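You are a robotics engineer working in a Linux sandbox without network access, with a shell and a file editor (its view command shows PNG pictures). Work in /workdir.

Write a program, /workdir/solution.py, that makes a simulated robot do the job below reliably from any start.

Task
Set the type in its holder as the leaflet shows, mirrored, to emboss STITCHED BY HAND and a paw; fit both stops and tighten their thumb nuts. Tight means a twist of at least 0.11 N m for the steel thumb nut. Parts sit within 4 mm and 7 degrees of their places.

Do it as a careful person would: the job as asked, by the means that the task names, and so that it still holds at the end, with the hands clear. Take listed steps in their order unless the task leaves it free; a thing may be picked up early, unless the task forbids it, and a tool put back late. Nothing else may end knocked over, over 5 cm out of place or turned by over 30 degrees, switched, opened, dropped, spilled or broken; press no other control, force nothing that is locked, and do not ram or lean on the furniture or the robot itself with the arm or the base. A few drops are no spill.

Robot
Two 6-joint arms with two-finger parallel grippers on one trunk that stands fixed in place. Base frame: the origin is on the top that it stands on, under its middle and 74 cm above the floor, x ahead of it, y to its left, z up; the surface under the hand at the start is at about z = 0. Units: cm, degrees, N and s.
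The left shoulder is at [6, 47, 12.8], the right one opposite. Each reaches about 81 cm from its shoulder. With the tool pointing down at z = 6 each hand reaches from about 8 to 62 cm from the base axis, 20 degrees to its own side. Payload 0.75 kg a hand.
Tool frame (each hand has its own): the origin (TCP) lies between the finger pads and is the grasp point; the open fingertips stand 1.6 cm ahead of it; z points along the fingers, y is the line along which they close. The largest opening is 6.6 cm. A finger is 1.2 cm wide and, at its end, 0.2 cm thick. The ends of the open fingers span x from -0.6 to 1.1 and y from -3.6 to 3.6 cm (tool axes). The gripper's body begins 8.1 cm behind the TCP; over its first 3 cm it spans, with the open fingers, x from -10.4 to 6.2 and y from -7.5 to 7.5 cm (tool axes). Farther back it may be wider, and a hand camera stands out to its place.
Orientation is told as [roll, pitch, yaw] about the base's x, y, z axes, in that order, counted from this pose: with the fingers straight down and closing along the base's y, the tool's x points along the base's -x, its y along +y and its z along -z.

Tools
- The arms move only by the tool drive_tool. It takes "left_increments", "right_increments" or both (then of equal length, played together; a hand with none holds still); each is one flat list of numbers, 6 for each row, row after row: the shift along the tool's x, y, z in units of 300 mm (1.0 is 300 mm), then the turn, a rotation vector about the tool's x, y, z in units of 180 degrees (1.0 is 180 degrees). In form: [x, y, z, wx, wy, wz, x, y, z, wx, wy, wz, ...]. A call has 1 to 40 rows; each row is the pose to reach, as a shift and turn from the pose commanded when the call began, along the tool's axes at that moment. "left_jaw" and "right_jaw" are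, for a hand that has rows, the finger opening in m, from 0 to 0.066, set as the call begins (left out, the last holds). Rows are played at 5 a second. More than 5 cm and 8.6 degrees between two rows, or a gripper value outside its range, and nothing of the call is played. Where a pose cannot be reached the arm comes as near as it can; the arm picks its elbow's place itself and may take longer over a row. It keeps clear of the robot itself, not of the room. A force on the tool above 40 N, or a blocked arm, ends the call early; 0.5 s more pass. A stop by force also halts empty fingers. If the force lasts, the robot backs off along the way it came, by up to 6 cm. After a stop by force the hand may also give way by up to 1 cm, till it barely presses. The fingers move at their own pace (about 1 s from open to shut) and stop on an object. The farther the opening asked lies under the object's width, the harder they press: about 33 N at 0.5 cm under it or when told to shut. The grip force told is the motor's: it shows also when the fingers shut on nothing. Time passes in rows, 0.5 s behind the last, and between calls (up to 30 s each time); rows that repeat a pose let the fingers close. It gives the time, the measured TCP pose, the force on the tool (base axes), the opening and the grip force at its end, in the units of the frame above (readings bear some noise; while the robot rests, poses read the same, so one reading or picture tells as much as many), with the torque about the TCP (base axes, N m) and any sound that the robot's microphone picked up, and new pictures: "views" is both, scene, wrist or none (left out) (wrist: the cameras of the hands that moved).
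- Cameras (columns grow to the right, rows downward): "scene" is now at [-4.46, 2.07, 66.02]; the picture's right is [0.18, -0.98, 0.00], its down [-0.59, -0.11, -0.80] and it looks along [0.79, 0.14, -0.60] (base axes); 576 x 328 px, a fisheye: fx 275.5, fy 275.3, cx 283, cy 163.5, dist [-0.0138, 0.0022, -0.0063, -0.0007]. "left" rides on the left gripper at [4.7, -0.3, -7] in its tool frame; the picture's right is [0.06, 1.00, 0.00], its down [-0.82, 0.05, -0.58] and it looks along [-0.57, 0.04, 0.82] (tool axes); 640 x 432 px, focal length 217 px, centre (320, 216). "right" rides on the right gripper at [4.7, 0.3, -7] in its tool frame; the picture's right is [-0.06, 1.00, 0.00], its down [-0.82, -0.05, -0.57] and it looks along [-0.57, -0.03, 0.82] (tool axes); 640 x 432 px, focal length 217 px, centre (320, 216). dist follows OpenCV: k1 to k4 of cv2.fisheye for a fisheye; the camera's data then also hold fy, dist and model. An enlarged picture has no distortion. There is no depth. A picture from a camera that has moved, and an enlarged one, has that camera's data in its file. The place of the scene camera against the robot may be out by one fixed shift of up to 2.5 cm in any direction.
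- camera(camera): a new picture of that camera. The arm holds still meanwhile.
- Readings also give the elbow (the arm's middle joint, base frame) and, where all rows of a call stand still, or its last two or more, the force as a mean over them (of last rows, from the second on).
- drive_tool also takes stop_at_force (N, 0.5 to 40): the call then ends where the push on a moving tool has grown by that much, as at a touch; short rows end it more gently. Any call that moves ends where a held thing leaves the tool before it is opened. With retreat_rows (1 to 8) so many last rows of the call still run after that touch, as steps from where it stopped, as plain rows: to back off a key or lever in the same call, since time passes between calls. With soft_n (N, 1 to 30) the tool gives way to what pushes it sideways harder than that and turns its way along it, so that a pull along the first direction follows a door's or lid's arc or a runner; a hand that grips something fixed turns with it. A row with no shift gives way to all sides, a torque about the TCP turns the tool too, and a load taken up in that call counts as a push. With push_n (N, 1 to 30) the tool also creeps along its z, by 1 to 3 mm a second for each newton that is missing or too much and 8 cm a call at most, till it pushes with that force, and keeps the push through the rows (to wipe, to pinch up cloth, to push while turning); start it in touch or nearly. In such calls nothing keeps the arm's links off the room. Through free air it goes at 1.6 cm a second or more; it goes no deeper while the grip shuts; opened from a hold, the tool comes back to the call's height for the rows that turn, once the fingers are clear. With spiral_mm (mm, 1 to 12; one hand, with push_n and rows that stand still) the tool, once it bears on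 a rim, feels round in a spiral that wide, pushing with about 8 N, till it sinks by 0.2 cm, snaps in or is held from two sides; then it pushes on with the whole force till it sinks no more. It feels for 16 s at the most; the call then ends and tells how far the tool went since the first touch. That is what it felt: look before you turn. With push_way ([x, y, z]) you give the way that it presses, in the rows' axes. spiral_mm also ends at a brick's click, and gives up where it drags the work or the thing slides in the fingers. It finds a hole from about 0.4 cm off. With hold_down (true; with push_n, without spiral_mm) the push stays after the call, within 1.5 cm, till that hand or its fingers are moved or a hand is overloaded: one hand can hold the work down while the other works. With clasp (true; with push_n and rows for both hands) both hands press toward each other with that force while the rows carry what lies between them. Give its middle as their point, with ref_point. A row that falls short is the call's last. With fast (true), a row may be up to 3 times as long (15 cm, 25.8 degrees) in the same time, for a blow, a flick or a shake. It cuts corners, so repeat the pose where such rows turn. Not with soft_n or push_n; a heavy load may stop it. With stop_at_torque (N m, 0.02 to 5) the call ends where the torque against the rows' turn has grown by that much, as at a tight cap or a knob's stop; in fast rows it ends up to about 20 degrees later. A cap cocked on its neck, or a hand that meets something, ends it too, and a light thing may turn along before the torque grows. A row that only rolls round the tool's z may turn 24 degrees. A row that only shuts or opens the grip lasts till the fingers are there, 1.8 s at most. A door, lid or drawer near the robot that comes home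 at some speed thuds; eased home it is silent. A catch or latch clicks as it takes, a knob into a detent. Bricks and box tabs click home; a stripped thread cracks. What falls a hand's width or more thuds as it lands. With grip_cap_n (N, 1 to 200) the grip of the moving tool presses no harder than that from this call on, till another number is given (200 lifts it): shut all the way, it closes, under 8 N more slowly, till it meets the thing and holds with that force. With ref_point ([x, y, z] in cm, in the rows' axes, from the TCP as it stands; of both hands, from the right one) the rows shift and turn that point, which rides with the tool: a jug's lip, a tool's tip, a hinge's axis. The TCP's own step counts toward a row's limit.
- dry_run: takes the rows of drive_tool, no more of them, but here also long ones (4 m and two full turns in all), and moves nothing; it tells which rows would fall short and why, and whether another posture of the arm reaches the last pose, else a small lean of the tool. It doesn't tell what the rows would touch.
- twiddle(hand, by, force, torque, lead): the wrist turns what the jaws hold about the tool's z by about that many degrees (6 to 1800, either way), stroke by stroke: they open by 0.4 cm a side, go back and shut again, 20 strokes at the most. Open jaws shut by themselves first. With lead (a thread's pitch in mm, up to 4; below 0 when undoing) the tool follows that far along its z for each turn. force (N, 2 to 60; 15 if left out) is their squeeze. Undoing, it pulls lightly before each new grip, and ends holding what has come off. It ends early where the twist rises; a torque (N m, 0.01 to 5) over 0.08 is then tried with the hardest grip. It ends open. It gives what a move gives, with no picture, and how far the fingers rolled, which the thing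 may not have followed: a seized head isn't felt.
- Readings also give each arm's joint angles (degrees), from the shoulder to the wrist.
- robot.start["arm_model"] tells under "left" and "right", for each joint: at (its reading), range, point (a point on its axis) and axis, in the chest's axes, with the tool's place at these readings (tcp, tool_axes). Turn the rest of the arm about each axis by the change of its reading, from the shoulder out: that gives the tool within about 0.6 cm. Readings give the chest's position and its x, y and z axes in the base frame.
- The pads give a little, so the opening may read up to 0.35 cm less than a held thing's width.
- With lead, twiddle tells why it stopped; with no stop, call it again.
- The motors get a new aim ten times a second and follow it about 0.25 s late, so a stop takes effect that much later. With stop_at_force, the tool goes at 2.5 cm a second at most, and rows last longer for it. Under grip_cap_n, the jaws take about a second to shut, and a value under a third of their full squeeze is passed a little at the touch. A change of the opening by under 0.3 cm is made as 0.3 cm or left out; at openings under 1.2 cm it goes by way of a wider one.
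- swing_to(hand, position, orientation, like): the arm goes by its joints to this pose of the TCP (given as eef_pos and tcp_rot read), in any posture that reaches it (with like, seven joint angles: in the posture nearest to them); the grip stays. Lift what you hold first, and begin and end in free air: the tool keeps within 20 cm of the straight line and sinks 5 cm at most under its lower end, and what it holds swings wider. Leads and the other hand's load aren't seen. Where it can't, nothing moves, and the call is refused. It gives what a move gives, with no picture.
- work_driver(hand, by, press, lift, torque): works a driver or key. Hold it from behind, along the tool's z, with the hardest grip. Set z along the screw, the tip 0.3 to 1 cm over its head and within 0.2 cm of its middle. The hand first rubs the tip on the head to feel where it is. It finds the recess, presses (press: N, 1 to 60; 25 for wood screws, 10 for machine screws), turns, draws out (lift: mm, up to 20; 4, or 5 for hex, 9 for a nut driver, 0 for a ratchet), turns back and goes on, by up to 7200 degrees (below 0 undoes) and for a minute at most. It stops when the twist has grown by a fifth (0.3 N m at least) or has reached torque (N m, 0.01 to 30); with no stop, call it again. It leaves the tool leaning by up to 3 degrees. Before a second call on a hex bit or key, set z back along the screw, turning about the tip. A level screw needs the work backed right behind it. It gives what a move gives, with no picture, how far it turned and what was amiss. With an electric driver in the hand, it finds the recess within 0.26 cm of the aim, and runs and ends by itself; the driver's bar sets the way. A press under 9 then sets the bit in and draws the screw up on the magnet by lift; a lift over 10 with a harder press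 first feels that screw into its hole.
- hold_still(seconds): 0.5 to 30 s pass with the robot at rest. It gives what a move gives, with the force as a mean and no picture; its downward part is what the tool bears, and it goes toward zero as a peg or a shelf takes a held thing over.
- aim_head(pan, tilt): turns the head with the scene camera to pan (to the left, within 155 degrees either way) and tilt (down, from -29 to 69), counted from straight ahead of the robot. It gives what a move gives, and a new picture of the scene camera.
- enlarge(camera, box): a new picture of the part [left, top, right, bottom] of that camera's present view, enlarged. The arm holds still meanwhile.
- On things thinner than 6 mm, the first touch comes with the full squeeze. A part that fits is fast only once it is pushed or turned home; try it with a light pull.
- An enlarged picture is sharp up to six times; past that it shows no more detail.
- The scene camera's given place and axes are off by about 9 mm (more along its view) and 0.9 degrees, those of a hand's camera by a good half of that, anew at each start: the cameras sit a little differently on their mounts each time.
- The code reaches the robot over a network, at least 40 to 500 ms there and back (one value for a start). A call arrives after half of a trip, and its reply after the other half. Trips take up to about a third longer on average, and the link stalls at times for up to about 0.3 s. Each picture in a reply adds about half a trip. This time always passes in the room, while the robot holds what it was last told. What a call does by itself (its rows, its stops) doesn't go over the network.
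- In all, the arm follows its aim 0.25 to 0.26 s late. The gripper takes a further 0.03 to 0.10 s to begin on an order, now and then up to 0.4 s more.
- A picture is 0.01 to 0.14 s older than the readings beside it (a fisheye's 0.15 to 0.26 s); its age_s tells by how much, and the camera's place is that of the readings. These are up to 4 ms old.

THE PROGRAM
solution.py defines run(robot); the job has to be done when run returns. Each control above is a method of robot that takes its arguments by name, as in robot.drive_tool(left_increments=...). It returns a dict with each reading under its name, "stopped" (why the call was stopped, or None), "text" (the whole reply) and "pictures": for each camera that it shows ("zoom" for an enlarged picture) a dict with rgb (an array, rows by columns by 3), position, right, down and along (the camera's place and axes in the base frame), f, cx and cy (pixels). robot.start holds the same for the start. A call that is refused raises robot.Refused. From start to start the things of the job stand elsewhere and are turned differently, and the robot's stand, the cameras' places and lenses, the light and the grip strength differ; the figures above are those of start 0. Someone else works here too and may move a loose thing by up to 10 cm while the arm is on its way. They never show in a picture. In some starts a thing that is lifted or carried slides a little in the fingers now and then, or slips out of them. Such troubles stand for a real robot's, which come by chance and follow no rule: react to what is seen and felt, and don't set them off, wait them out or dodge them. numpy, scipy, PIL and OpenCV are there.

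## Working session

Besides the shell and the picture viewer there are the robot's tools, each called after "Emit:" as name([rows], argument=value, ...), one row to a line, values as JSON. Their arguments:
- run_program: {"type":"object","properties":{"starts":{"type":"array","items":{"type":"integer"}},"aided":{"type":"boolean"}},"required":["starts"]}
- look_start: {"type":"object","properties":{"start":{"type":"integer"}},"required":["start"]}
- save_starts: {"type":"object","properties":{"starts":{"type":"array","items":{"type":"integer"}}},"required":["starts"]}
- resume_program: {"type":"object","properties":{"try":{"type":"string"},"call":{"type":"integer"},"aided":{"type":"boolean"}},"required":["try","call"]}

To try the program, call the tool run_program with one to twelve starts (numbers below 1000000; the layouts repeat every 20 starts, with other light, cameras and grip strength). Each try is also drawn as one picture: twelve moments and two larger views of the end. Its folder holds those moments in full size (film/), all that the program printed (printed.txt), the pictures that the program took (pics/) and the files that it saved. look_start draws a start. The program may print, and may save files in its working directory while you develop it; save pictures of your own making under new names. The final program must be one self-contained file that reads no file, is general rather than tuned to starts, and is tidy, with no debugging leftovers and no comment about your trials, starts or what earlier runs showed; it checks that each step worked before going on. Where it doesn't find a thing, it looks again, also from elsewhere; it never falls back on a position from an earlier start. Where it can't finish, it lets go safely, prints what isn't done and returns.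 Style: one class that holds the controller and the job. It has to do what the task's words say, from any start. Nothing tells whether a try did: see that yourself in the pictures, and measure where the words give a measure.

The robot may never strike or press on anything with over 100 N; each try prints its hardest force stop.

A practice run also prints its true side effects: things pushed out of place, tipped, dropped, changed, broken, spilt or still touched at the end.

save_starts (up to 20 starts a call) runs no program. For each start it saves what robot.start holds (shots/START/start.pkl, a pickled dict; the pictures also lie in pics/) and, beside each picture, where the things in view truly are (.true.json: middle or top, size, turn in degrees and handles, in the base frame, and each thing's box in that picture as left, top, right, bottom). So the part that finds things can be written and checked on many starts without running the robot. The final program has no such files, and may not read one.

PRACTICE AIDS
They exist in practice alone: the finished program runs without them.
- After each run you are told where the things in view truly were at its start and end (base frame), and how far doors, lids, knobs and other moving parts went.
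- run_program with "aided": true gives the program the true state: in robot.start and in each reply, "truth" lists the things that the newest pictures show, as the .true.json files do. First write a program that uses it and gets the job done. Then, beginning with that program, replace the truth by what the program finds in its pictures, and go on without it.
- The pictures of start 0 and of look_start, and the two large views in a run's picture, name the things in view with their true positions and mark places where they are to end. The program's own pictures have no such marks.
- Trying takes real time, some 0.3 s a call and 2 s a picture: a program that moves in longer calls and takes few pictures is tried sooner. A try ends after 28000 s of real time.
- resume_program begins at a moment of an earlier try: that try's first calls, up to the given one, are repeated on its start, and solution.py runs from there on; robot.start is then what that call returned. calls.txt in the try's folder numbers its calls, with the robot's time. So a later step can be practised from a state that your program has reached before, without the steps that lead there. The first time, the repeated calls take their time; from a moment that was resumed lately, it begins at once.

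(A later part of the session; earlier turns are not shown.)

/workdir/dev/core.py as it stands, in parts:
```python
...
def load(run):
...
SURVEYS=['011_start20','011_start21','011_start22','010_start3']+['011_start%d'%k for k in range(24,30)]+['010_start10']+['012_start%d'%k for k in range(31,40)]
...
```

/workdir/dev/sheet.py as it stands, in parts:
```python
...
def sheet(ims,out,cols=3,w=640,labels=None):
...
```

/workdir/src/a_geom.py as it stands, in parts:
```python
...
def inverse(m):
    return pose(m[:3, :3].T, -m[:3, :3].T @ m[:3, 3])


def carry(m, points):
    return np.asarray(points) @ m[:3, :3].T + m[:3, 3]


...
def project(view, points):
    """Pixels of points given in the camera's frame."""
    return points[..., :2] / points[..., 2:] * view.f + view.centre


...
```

```bash
cd /workdir; cat dev/harness.py dev/core.py dev/g3.py dev/g4.py src/x_survey.py dev/sheet.py; ls runs; ls runs/012_start31 | head -30
```

```text
import pickle, time
class Dev(Typesetter):
    tag = None
    def __init__(s, robot):
        s.log = []; s.moves = []; s.truth = robot.start.get('truth'); super().__init__(robot)
    def picture(s, arm, middle=None, zoom=1.):
        v = super().picture(arm, middle, zoom)
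        s.log.append(dict(tag=s.tag, jpg=cv2.imencode('.jpg', v.rgb, [1, 97])[1], f=v.f, centre=v.centre, camera=v.camera, arm=arm.name, read=arm.read, gap=arm.gap, tool=s.tool(arm)))
        return v
    def move(s, arm, *goals, **kw):
        super().move(arm, *goals, **kw); s.moves.append((arm.name, (s.tool(arm) - goals[-1])[:3, 3], arm.bias.copy(), arm.slack.copy()))
def run(robot):
    t0 = time.time(); d = Dev(robot)
    try: d.work()
    finally:
        pickle.dump(dict(log=d.log, moves=d.moves, arms=d.arms, holder=d.holder, truth=d.truth, sightings=d.sightings), open('log.pkl', 'wb')); print('real', round(time.time() - t0), 'cpu', round(time.process_time()))
import numpy as np, cv2, pickle, sys
from types import SimpleNamespace as Record
from scipy.spatial import ConvexHull
from scipy.spatial.transform import Rotation
from scipy.optimize import least_squares
sys.path.insert(0,'/workdir/dev')
from sheet import sheet
np.set_printoptions(precision=2,suppress=True,linewidth=200)
exec(open('/workdir/src/a_geom.py').read())
def mkview(p):
    return Record(rgb=p['rgb'],f=p['f'],centre=np.array([p['cx'],p['cy']]),blurred={},camera=pose(Rotation.from_matrix(np.c_[p['right'],p['down'],p['along']]).as_matrix(),p['position']))
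def draw(view,shape,where,covers=(),im=None,col=(0,0,255),z=1):
    if im is None: im=cv2.resize(view.rgb[...,::-1],None,fx=z,fy=z,interpolation=cv2.INTER_CUBIC)
    for u in visible_edges(view,shape,where,covers,5/z)[1]: cv2.circle(im,tuple(((u*z-.5)*16).astype(int).tolist()),8,col,-1,cv2.LINE_AA,4)
    return im
exec(open('/workdir/src/b_models.py').read())
exec(open('/workdir/src/b2_see.py').read())
exec(open('/workdir/src/b3_know.py').read())
import glob
def load(run):
    D=pickle.load(open(sorted(glob.glob('/workdir/runs/%s*'%run))[0]+'/log.pkl','rb'))
    for l in D['log']:
        l['view']=Record(rgb=cv2.imdecode(l['jpg'],1),f=l['f'],centre=l['centre'],camera=l['camera'],blurred={})
    for name in ('left','right'):
        W=[l for l in D['log'] if l['arm']==name and l['view'].f<220]
        cast=colour_cast(W[1]['view'].rgb[:216]) if len(W)>1 else 0
        for l in D['log']:
            if l['arm']==name: l['view'].cast=getattr([a for a in D['arms'] if a.name==name][0],'cast',cast)
    return D
SURVEYS=['011_start20','011_start21','011_start22','010_start3']+['011_start%d'%k for k in range(24,30)]+['010_start10']+['012_start%d'%k for k in range(31,40)]
def mosaic(D,z=1.5,scale=14,x=(20,54),y=(-50,50),tag='station'):
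    """top-down map, image up = +X, image right = -Y"""
    plane=shift((x[0]+x[1])/2,(y[0]+y[1])/2,z)@turn('z',-90)
    half=((y[1]-y[0])/2,(x[1]-x[0])/2)
    out=None
    for l in D['log']:
        if l['tag']==tag:
            v=l['view']; im=rectify(v,plane,half,scale)
            w=Record(**v.__dict__); H,W=v.rgb.shape[:2]
            yy,xx=np.mgrid[:H,:W]; w.rgb=np.minimum(np.minimum(xx,W-1-xx),np.minimum(yy,H-1-yy)).astype(np.float32)
            m=rectify(w,plane,half,scale)
            if out is None: out=np.zeros_like(im); best=np.zeros_like(m)
            out[m>best]=im[m>best]; best=np.maximum(best,m)
    return np.ascontiguousarray(out[::-1,:,::-1])
def furniture(D):
    S=[l['view'] for l in D['log'] if l['tag']=='station']
    ev=chart(S,0,lambda red,blue:(blue>-.1)*1.-(red<-.09)); ev[:,:int((45-10)*5)]=-1
    out=[(LEAFLET,best_rectangle(ev,(3,42),np.arange(-6,6.1,.5))@shift(-1.5))]
    ev=chart(S,.8,lambda red,blue:((red>0)&(blue<-.12))*1.-(red<-.08)*(blue<0))
    for side in (1,-1):
        e=ev.copy(); e[(np.arange(len(e))/5-56)*side<0]=0
        out.append((BOARD,best_rectangle(e,(27,25),np.arange(-12,12.1,1))))
    return out
from core import *
import time,multiprocessing as mp
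from collections import Counter
cv2.setNumThreads(1)
exec(''.join(open('/workdir/src/%s.py'%n).read() for n in ('c_arm','d_calibrate','e_survey')))
class Off(Typesetter):
    def __init__(s,D): s.arms=D['arms']; s.holder=D['holder']; s.parts=[]; s.places=[]; s.log=[]
    def tool(s,arm): return s.cur['tool']
    def close_up(s,arm,point,span):
        v=s.cur['view']; loc=carry(inverse(v.camera),point); u=project(v,loc); z=2.4
        o=np.clip(u-np.array([320,216])/z,0,np.array([640,432])*(1-1/z))
        im=cv2.warpAffine(v.rgb,np.array([[z,0,-o[0]*z+(z-1)/2],[0,z,-o[1]*z+(z-1)/2]]),(640,432),flags=cv2.INTER_CUBIC)
        s.last=Record(rgb=im,f=v.f*z,centre=(v.centre-o)*z,camera=v.camera,cast=v.cast,blurred={}); return s.last
    def examine(s,arm,point):
        p=super().examine(arm,point); s.last.blurred={}; s.log.append((p,s.last,point)); return p
def one(r):
    D=load(r); o=Off(D); S=[l for l in D['log'] if l['tag']=='station']; o.map_furniture([l['view'] for l in S])
    for l in S:
        arm=[a for a in o.arms if a.name==l['arm']][0]; arm.load=None; arm.gap=6.6; o.cur=l; o.scan(arm,l['view'])
    return r,o.parts,o.log,D['truth'],o.furniture,o.holder
if __name__=='__main__':
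    R=mp.Pool(2).map(one,SURVEYS); pickle.dump(R,open('/workdir/tmp/g3.pkl','wb'))
    want=Counter([k for _,row in ROWS for k in row]+['stop','nut']*2)
    for r,parts,log,truth,_,_ in R:
        have=Counter(p.kind for p in parts)
        print(r[9:],len(parts),'looks',len(log),'miss',*(want-have).elements(),'| extra',*(have-want).elements(),'| lean',*['%s:%d'%(p.kind,lean(p.pose)) for p in parts if not p.rests or (lean(p.pose)>5 and p.kind not in PLAIN)],'| min %.2f'%min(p.score for p in parts))
from core import *
R=pickle.load(open('/workdir/tmp/g3.pkl','rb')); ims=[]; lab=[]
kind=sys.argv[1]; step=int(sys.argv[2]); seen=[]
for r,parts,log,truth,_,_ in R:
    for p,v,pt in log:
        O=[o for o in v.options if o.kind==kind and (kind!='stop' or lean(o.pose)<80)]
        if O and max(o.agreement for o in O)>.7 and all(q[0]!=r or distance(q[1],pt)>3 for q in seen):
            seen.append((r,pt)); o=max(O,key=lambda o:o.score)
            u=project(v,carry(inverse(v.camera),centre(o))).astype(int); h=130 if kind=='stop' else 80; x0=np.clip(u[0]-h,0,640-2*h); y0=np.clip(u[1]-h,0,432-2*h)
            ims.append(draw(v,PARTS[kind],o.pose,z=2)[2*y0:2*y0+4*h,2*x0:2*x0+4*h]); lab.append('%s t%d c%.2f a%.2f'%(r[9:],lean(o.pose),o.cover,o.agreement))
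print(len(ims)); sheet(ims[::step][:24],sys.argv[3],8,240,lab[::step])

    def clearance(self, arm, hand, gap):
        P=carry(hand,box((-10.4,6.2),(-7.5,7.5),(-8,-12)))
        return min(P[:,2].min(),(50+.3*P[:,2]-P[:,0]).min())

    def fingers(self, arm):
        return [(finger_model(arm.gap), self.tool(arm))]

    def find_holder(self, arm):
        view = self.picture(arm)
        middle = np.array([34., 0, 1.3])
        flat = np.log(rectify(view, shift(*middle), (24, 24), 3) + np.float32(25))
        blue = flat[..., 2] - flat[..., 1]
        lit = flat.max(2) > np.log(80)
        steel = (lit & (blue > np.median(blue[lit]) + .09)).astype(np.float32)
        best = []
        for yaw in range(0, 180, 6):
            kernel = np.zeros((81, 81), np.float32)
            for size, value in (((23, 13.4), -1), ((18.8, 9.2), 1)):
                cv2.fillConvexPoly(kernel, cv2.boxPoints(((40, 40), np.multiply(size, 3), yaw)).round().astype(np.int32), value)
            _, score, _, at = cv2.minMaxLoc(cv2.filter2D(steel, -1, kernel))
            best.append((score, yaw, at))
        _, yaw, at = max(best)
        guess = shift(*(middle[:2] + (np.array(at) - 71.5) / 3))
        view = self.close_up(arm, guess[:3, 3], 24)
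        fits = [fit(view, HOLDER, guess @ turn('z', yaw + k), spread(1., 1., 3, 4), self.fingers(arm), 1.5, 150) for k in (0, 180)]
        return max(fits, key=lambda f: f.support).pose

    def calibrate(self, arm):
        self.swing(arm, self.posture(arm, shift(32, 4 * arm.side, 20) @ turn('y', -8) @ DOWN))
        self.calibrate_mount(arm)
        self.set_jaw(arm, 6.6)
        found = self.find_holder(arm)
        self.holder = shift(*found[:2, 3]) @ turn('z', heading(found))
        loose = spread(1., 1., 3, 4)
        for k, (height, yaw, back) in enumerate(((24, 0, 0), (15, -60, 0), (15, 60, 0), (17, 0, 14), (30, 40, 18), (17, -40, 9))):
            self.move(arm, self.overlook(arm, self.holder[:3, 3] + [0, 0, 1], height, yaw, back))
            view = self.close_up(arm, self.holder[:3, 3], 19)
            found = fit(view, HOLDER, self.holder, loose if k<3 else loose/9, self.fingers(arm), 1.5 if k<3 else .6, 150)
            found = fit(view, HOLDER, found.pose, loose, self.fingers(arm), .15)
            if found.cover > .4:
                weight = np.linalg.cholesky(np.linalg.inv(4*found.cov + spread(.06, .06, .12, .12))).T
                self.sightings.append((arm, arm.read, inverse(view.camera) @ found.pose, weight))
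                self.adjust_zeros()

    def work(self):
        left, right = self.arms
        for arm in self.arms:
            self.swing(arm, self.posture(arm, shift(26, 38 * arm.side, 22) @ DOWN))
        for arm in self.arms:
            self.calibrate(arm)
            for x, y in ((30.5, 16), (42, 16), (43, 38), (30.5, 38)):
                self.move(arm, shift(x, y * arm.side, 23) @ DOWN)
                self.tag = 'wide'; self.picture(arm)
                self.tag = 'station'; view = self.picture(arm, (320, 0), 2.3)
                for t in self.truth:
                    c = np.array(t['centre']); u = project(view, carry(inverse(view.camera), c))
                    if (u > 30).all() and (u < [610, 400]).all() and t['name'] != 'type holder':
                        self.tag = t; self.close_up(arm, c, 6)
            self.tag = None
            self.move(arm, shift(26, 38 * arm.side, 22) @ DOWN)


class Setback(Exception):
    pass
import sys,cv2,numpy as np,glob,os
def sheet(ims,out,cols=3,w=640,labels=None):
    t=[]
    for i,im in enumerate(ims):
        if im.ndim==2: im=cv2.cvtColor(im,cv2.COLOR_GRAY2BGR)
        s=w/max(im.shape[:2]); im=cv2.resize(im,None,fx=s,fy=s,interpolation=cv2.INTER_AREA if s<1 else cv2.INTER_CUBIC)
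        if labels: cv2.putText(im,str(labels[i]),(4,16),0,.5,(0,255,255),1,cv2.LINE_AA)
        t.append(im)
    rows=[]
    for k in range(0,len(t),cols):
        r=t[k:k+cols]; H=max(i.shape[0] for i in r); c=np.zeros((H,w*cols,3),np.uint8)
        for j,i in enumerate(r): c[:i.shape[0],j*w:j*w+i.shape[1]]=i
        rows.append(c)
    cv2.imwrite(out,np.vstack(rows))
if __name__=='__main__':
    run=sorted(glob.glob('/workdir/runs/%s*'%sys.argv[1]))[0]; cols=int(sys.argv[2]); w=int(sys.argv[3]); fs=[]
    for n in sys.argv[4:]:
        if '-' in n:
            a,b=map(int,n.split('-')); 
            for k in range(a,b+1): fs+=sorted(glob.glob(run+'/pics/%03d_*.png'%k))
        else: fs+=sorted(glob.glob(run+'/pics/%03d_*.png'%int(n)))
    sheet([cv2.imread(f) for f in fs],'/workdir/tmp/a.png',cols,w,[os.path.basename(f)[:-4] for f in fs])
002_start1
003_start4
004_start4
005_start4
006_start4
007_start1
007_start2
007_start4
008_start2
008_start4
009_start16
009_start3
010_start10
010_start3
011_start20
011_start21
011_start22
011_start24
011_start25
011_start26
011_start27
011_start28
011_start29
012_start31
012_start32
012_start33
012_start34
012_start35
012_start36
012_start37
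012_start38
012_start39
calls.txt
film
film.png
log.pkl
pics
printed.txt
solution.py
```

View /workdir/tmp/a.png

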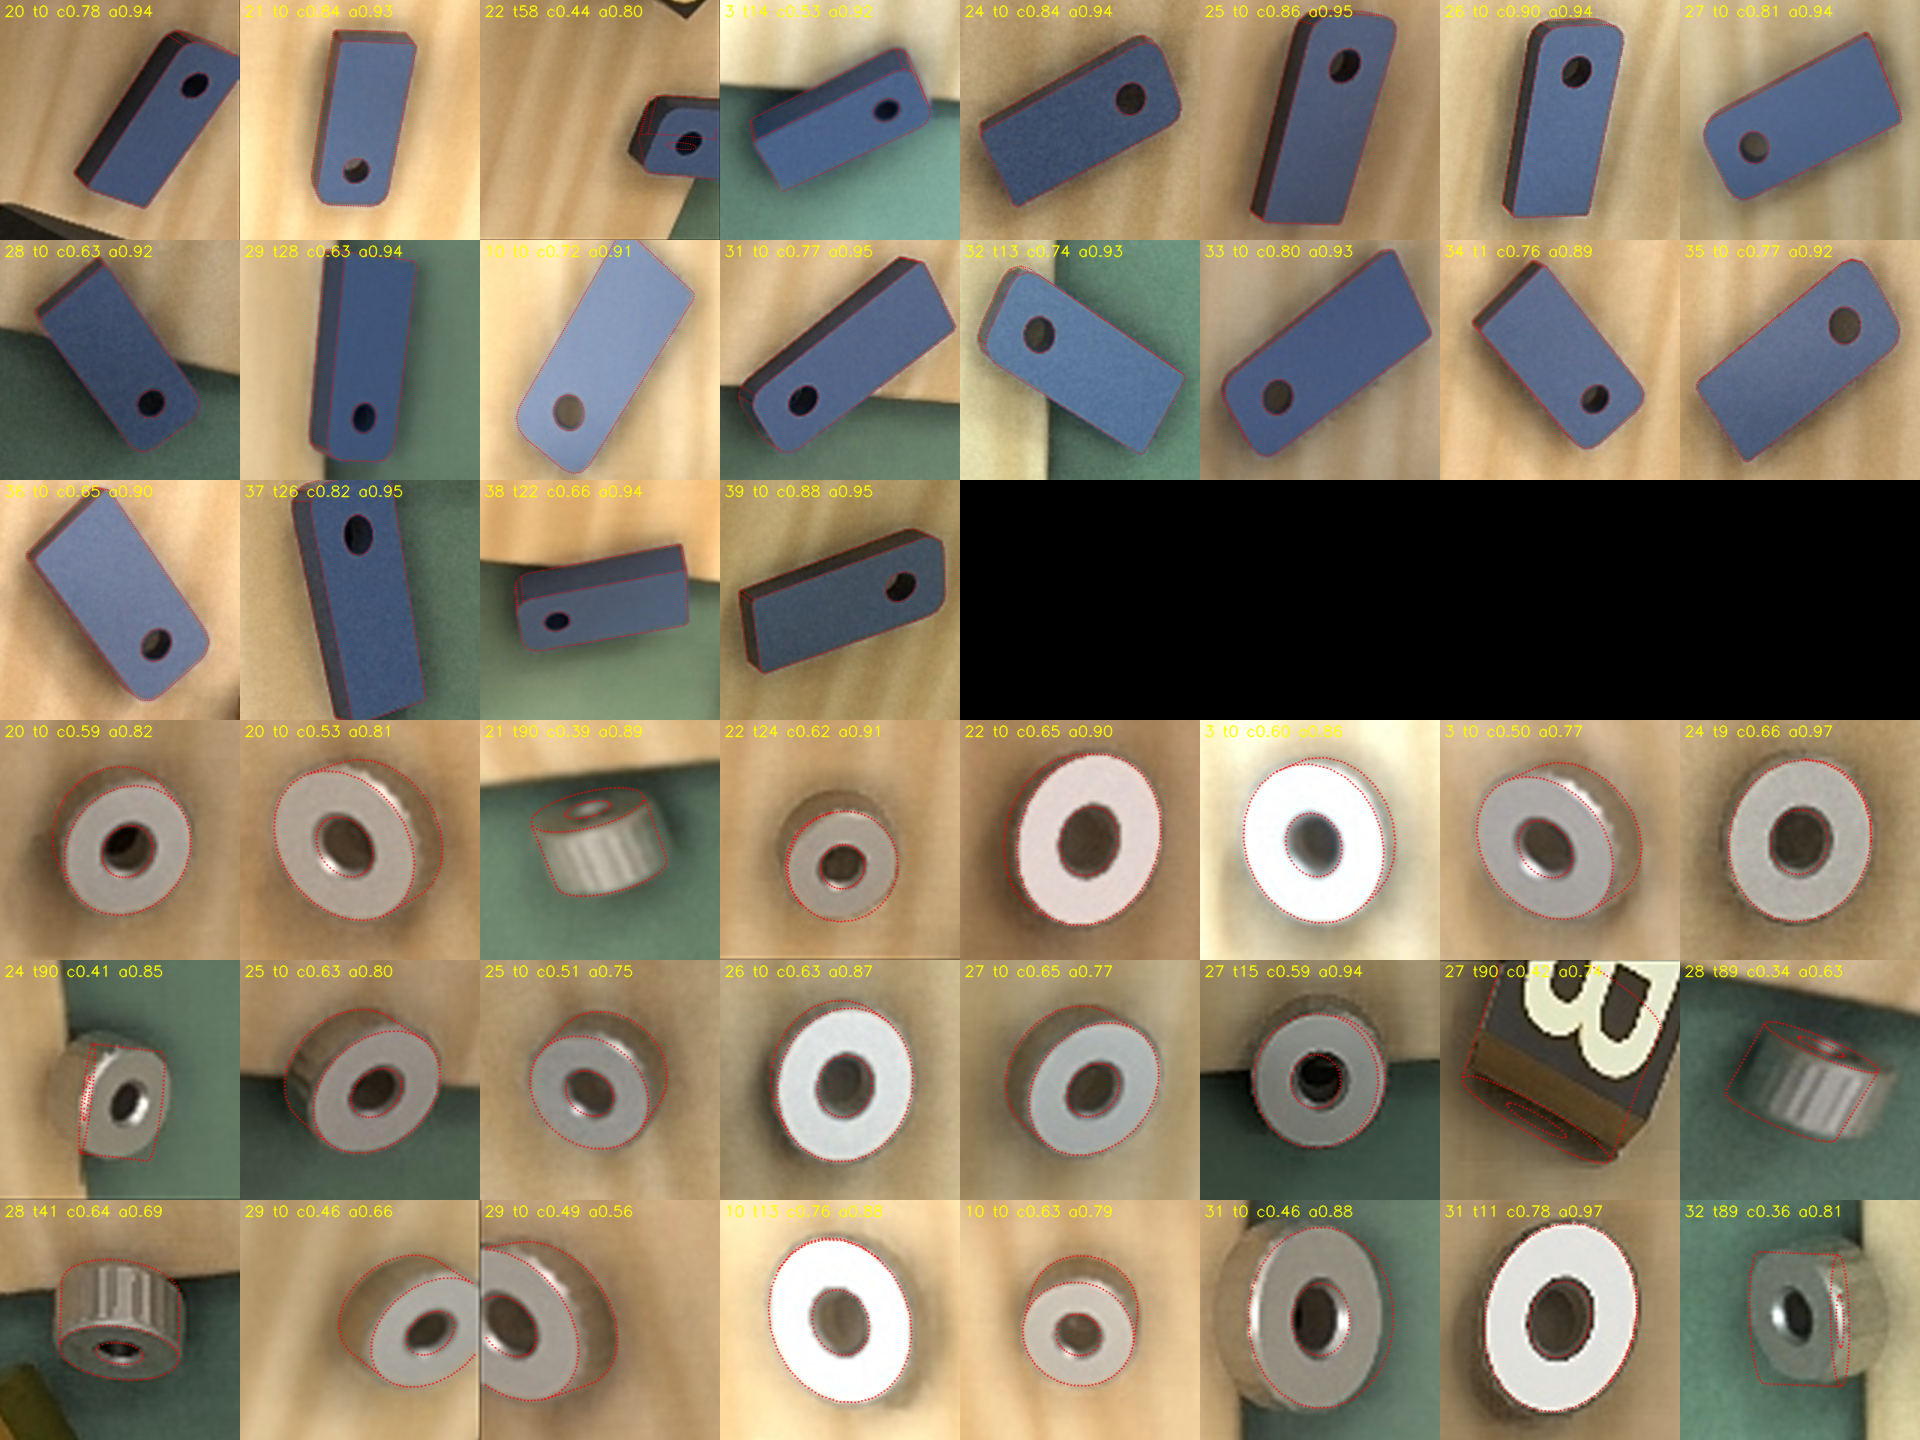

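View /workdir/start0/pics/000_scene.png

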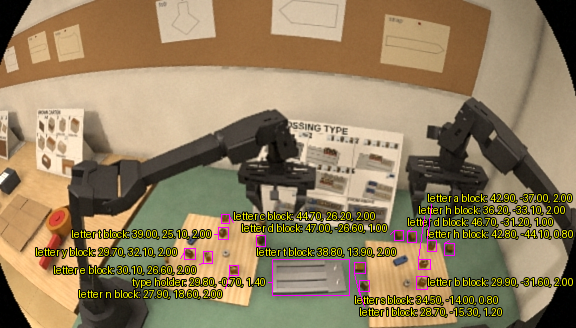

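```bash
cd /workdir/dev; cat > h1.py <<'E'
from core import *
ims=[];lab=[]
for r in SURVEYS:
    D=load(r); seen=set()
    for l in D['log']:
        t=l['tag']
        if isinstance(t,dict) and t['centre'][2]<1.12:
            k=tuple(np.round(t['centre'][:2]))
            if k in seen: continue
            seen.add(k); v=l['view']; u=project(v,carry(inverse(v.camera),t['centre'])).astype(int); h=170
            x0=np.clip(u[0]-h,0,640-2*h); y0=np.clip(u[1]-h,0,432-2*h)
            ims.append(v.rgb[y0:y0+2*h,x0:x0+2*h,::-1]); lab.append(r[9:]+' '+t['name'][:9])
print(len(ims)); print(t)
sheet(ims[:40],'/workdir/tmp/a.png',8,200,lab)
E
python h1.py
```

```text
56
{'name': 'letter d block', 'centre': [31.0, -30.6, 2.0], 'size': [1.6, 2.0, 2.3], 'yaw': 57.0, 'tilt': 0, 'foot_top_z': [0.8, 3.1]}
```

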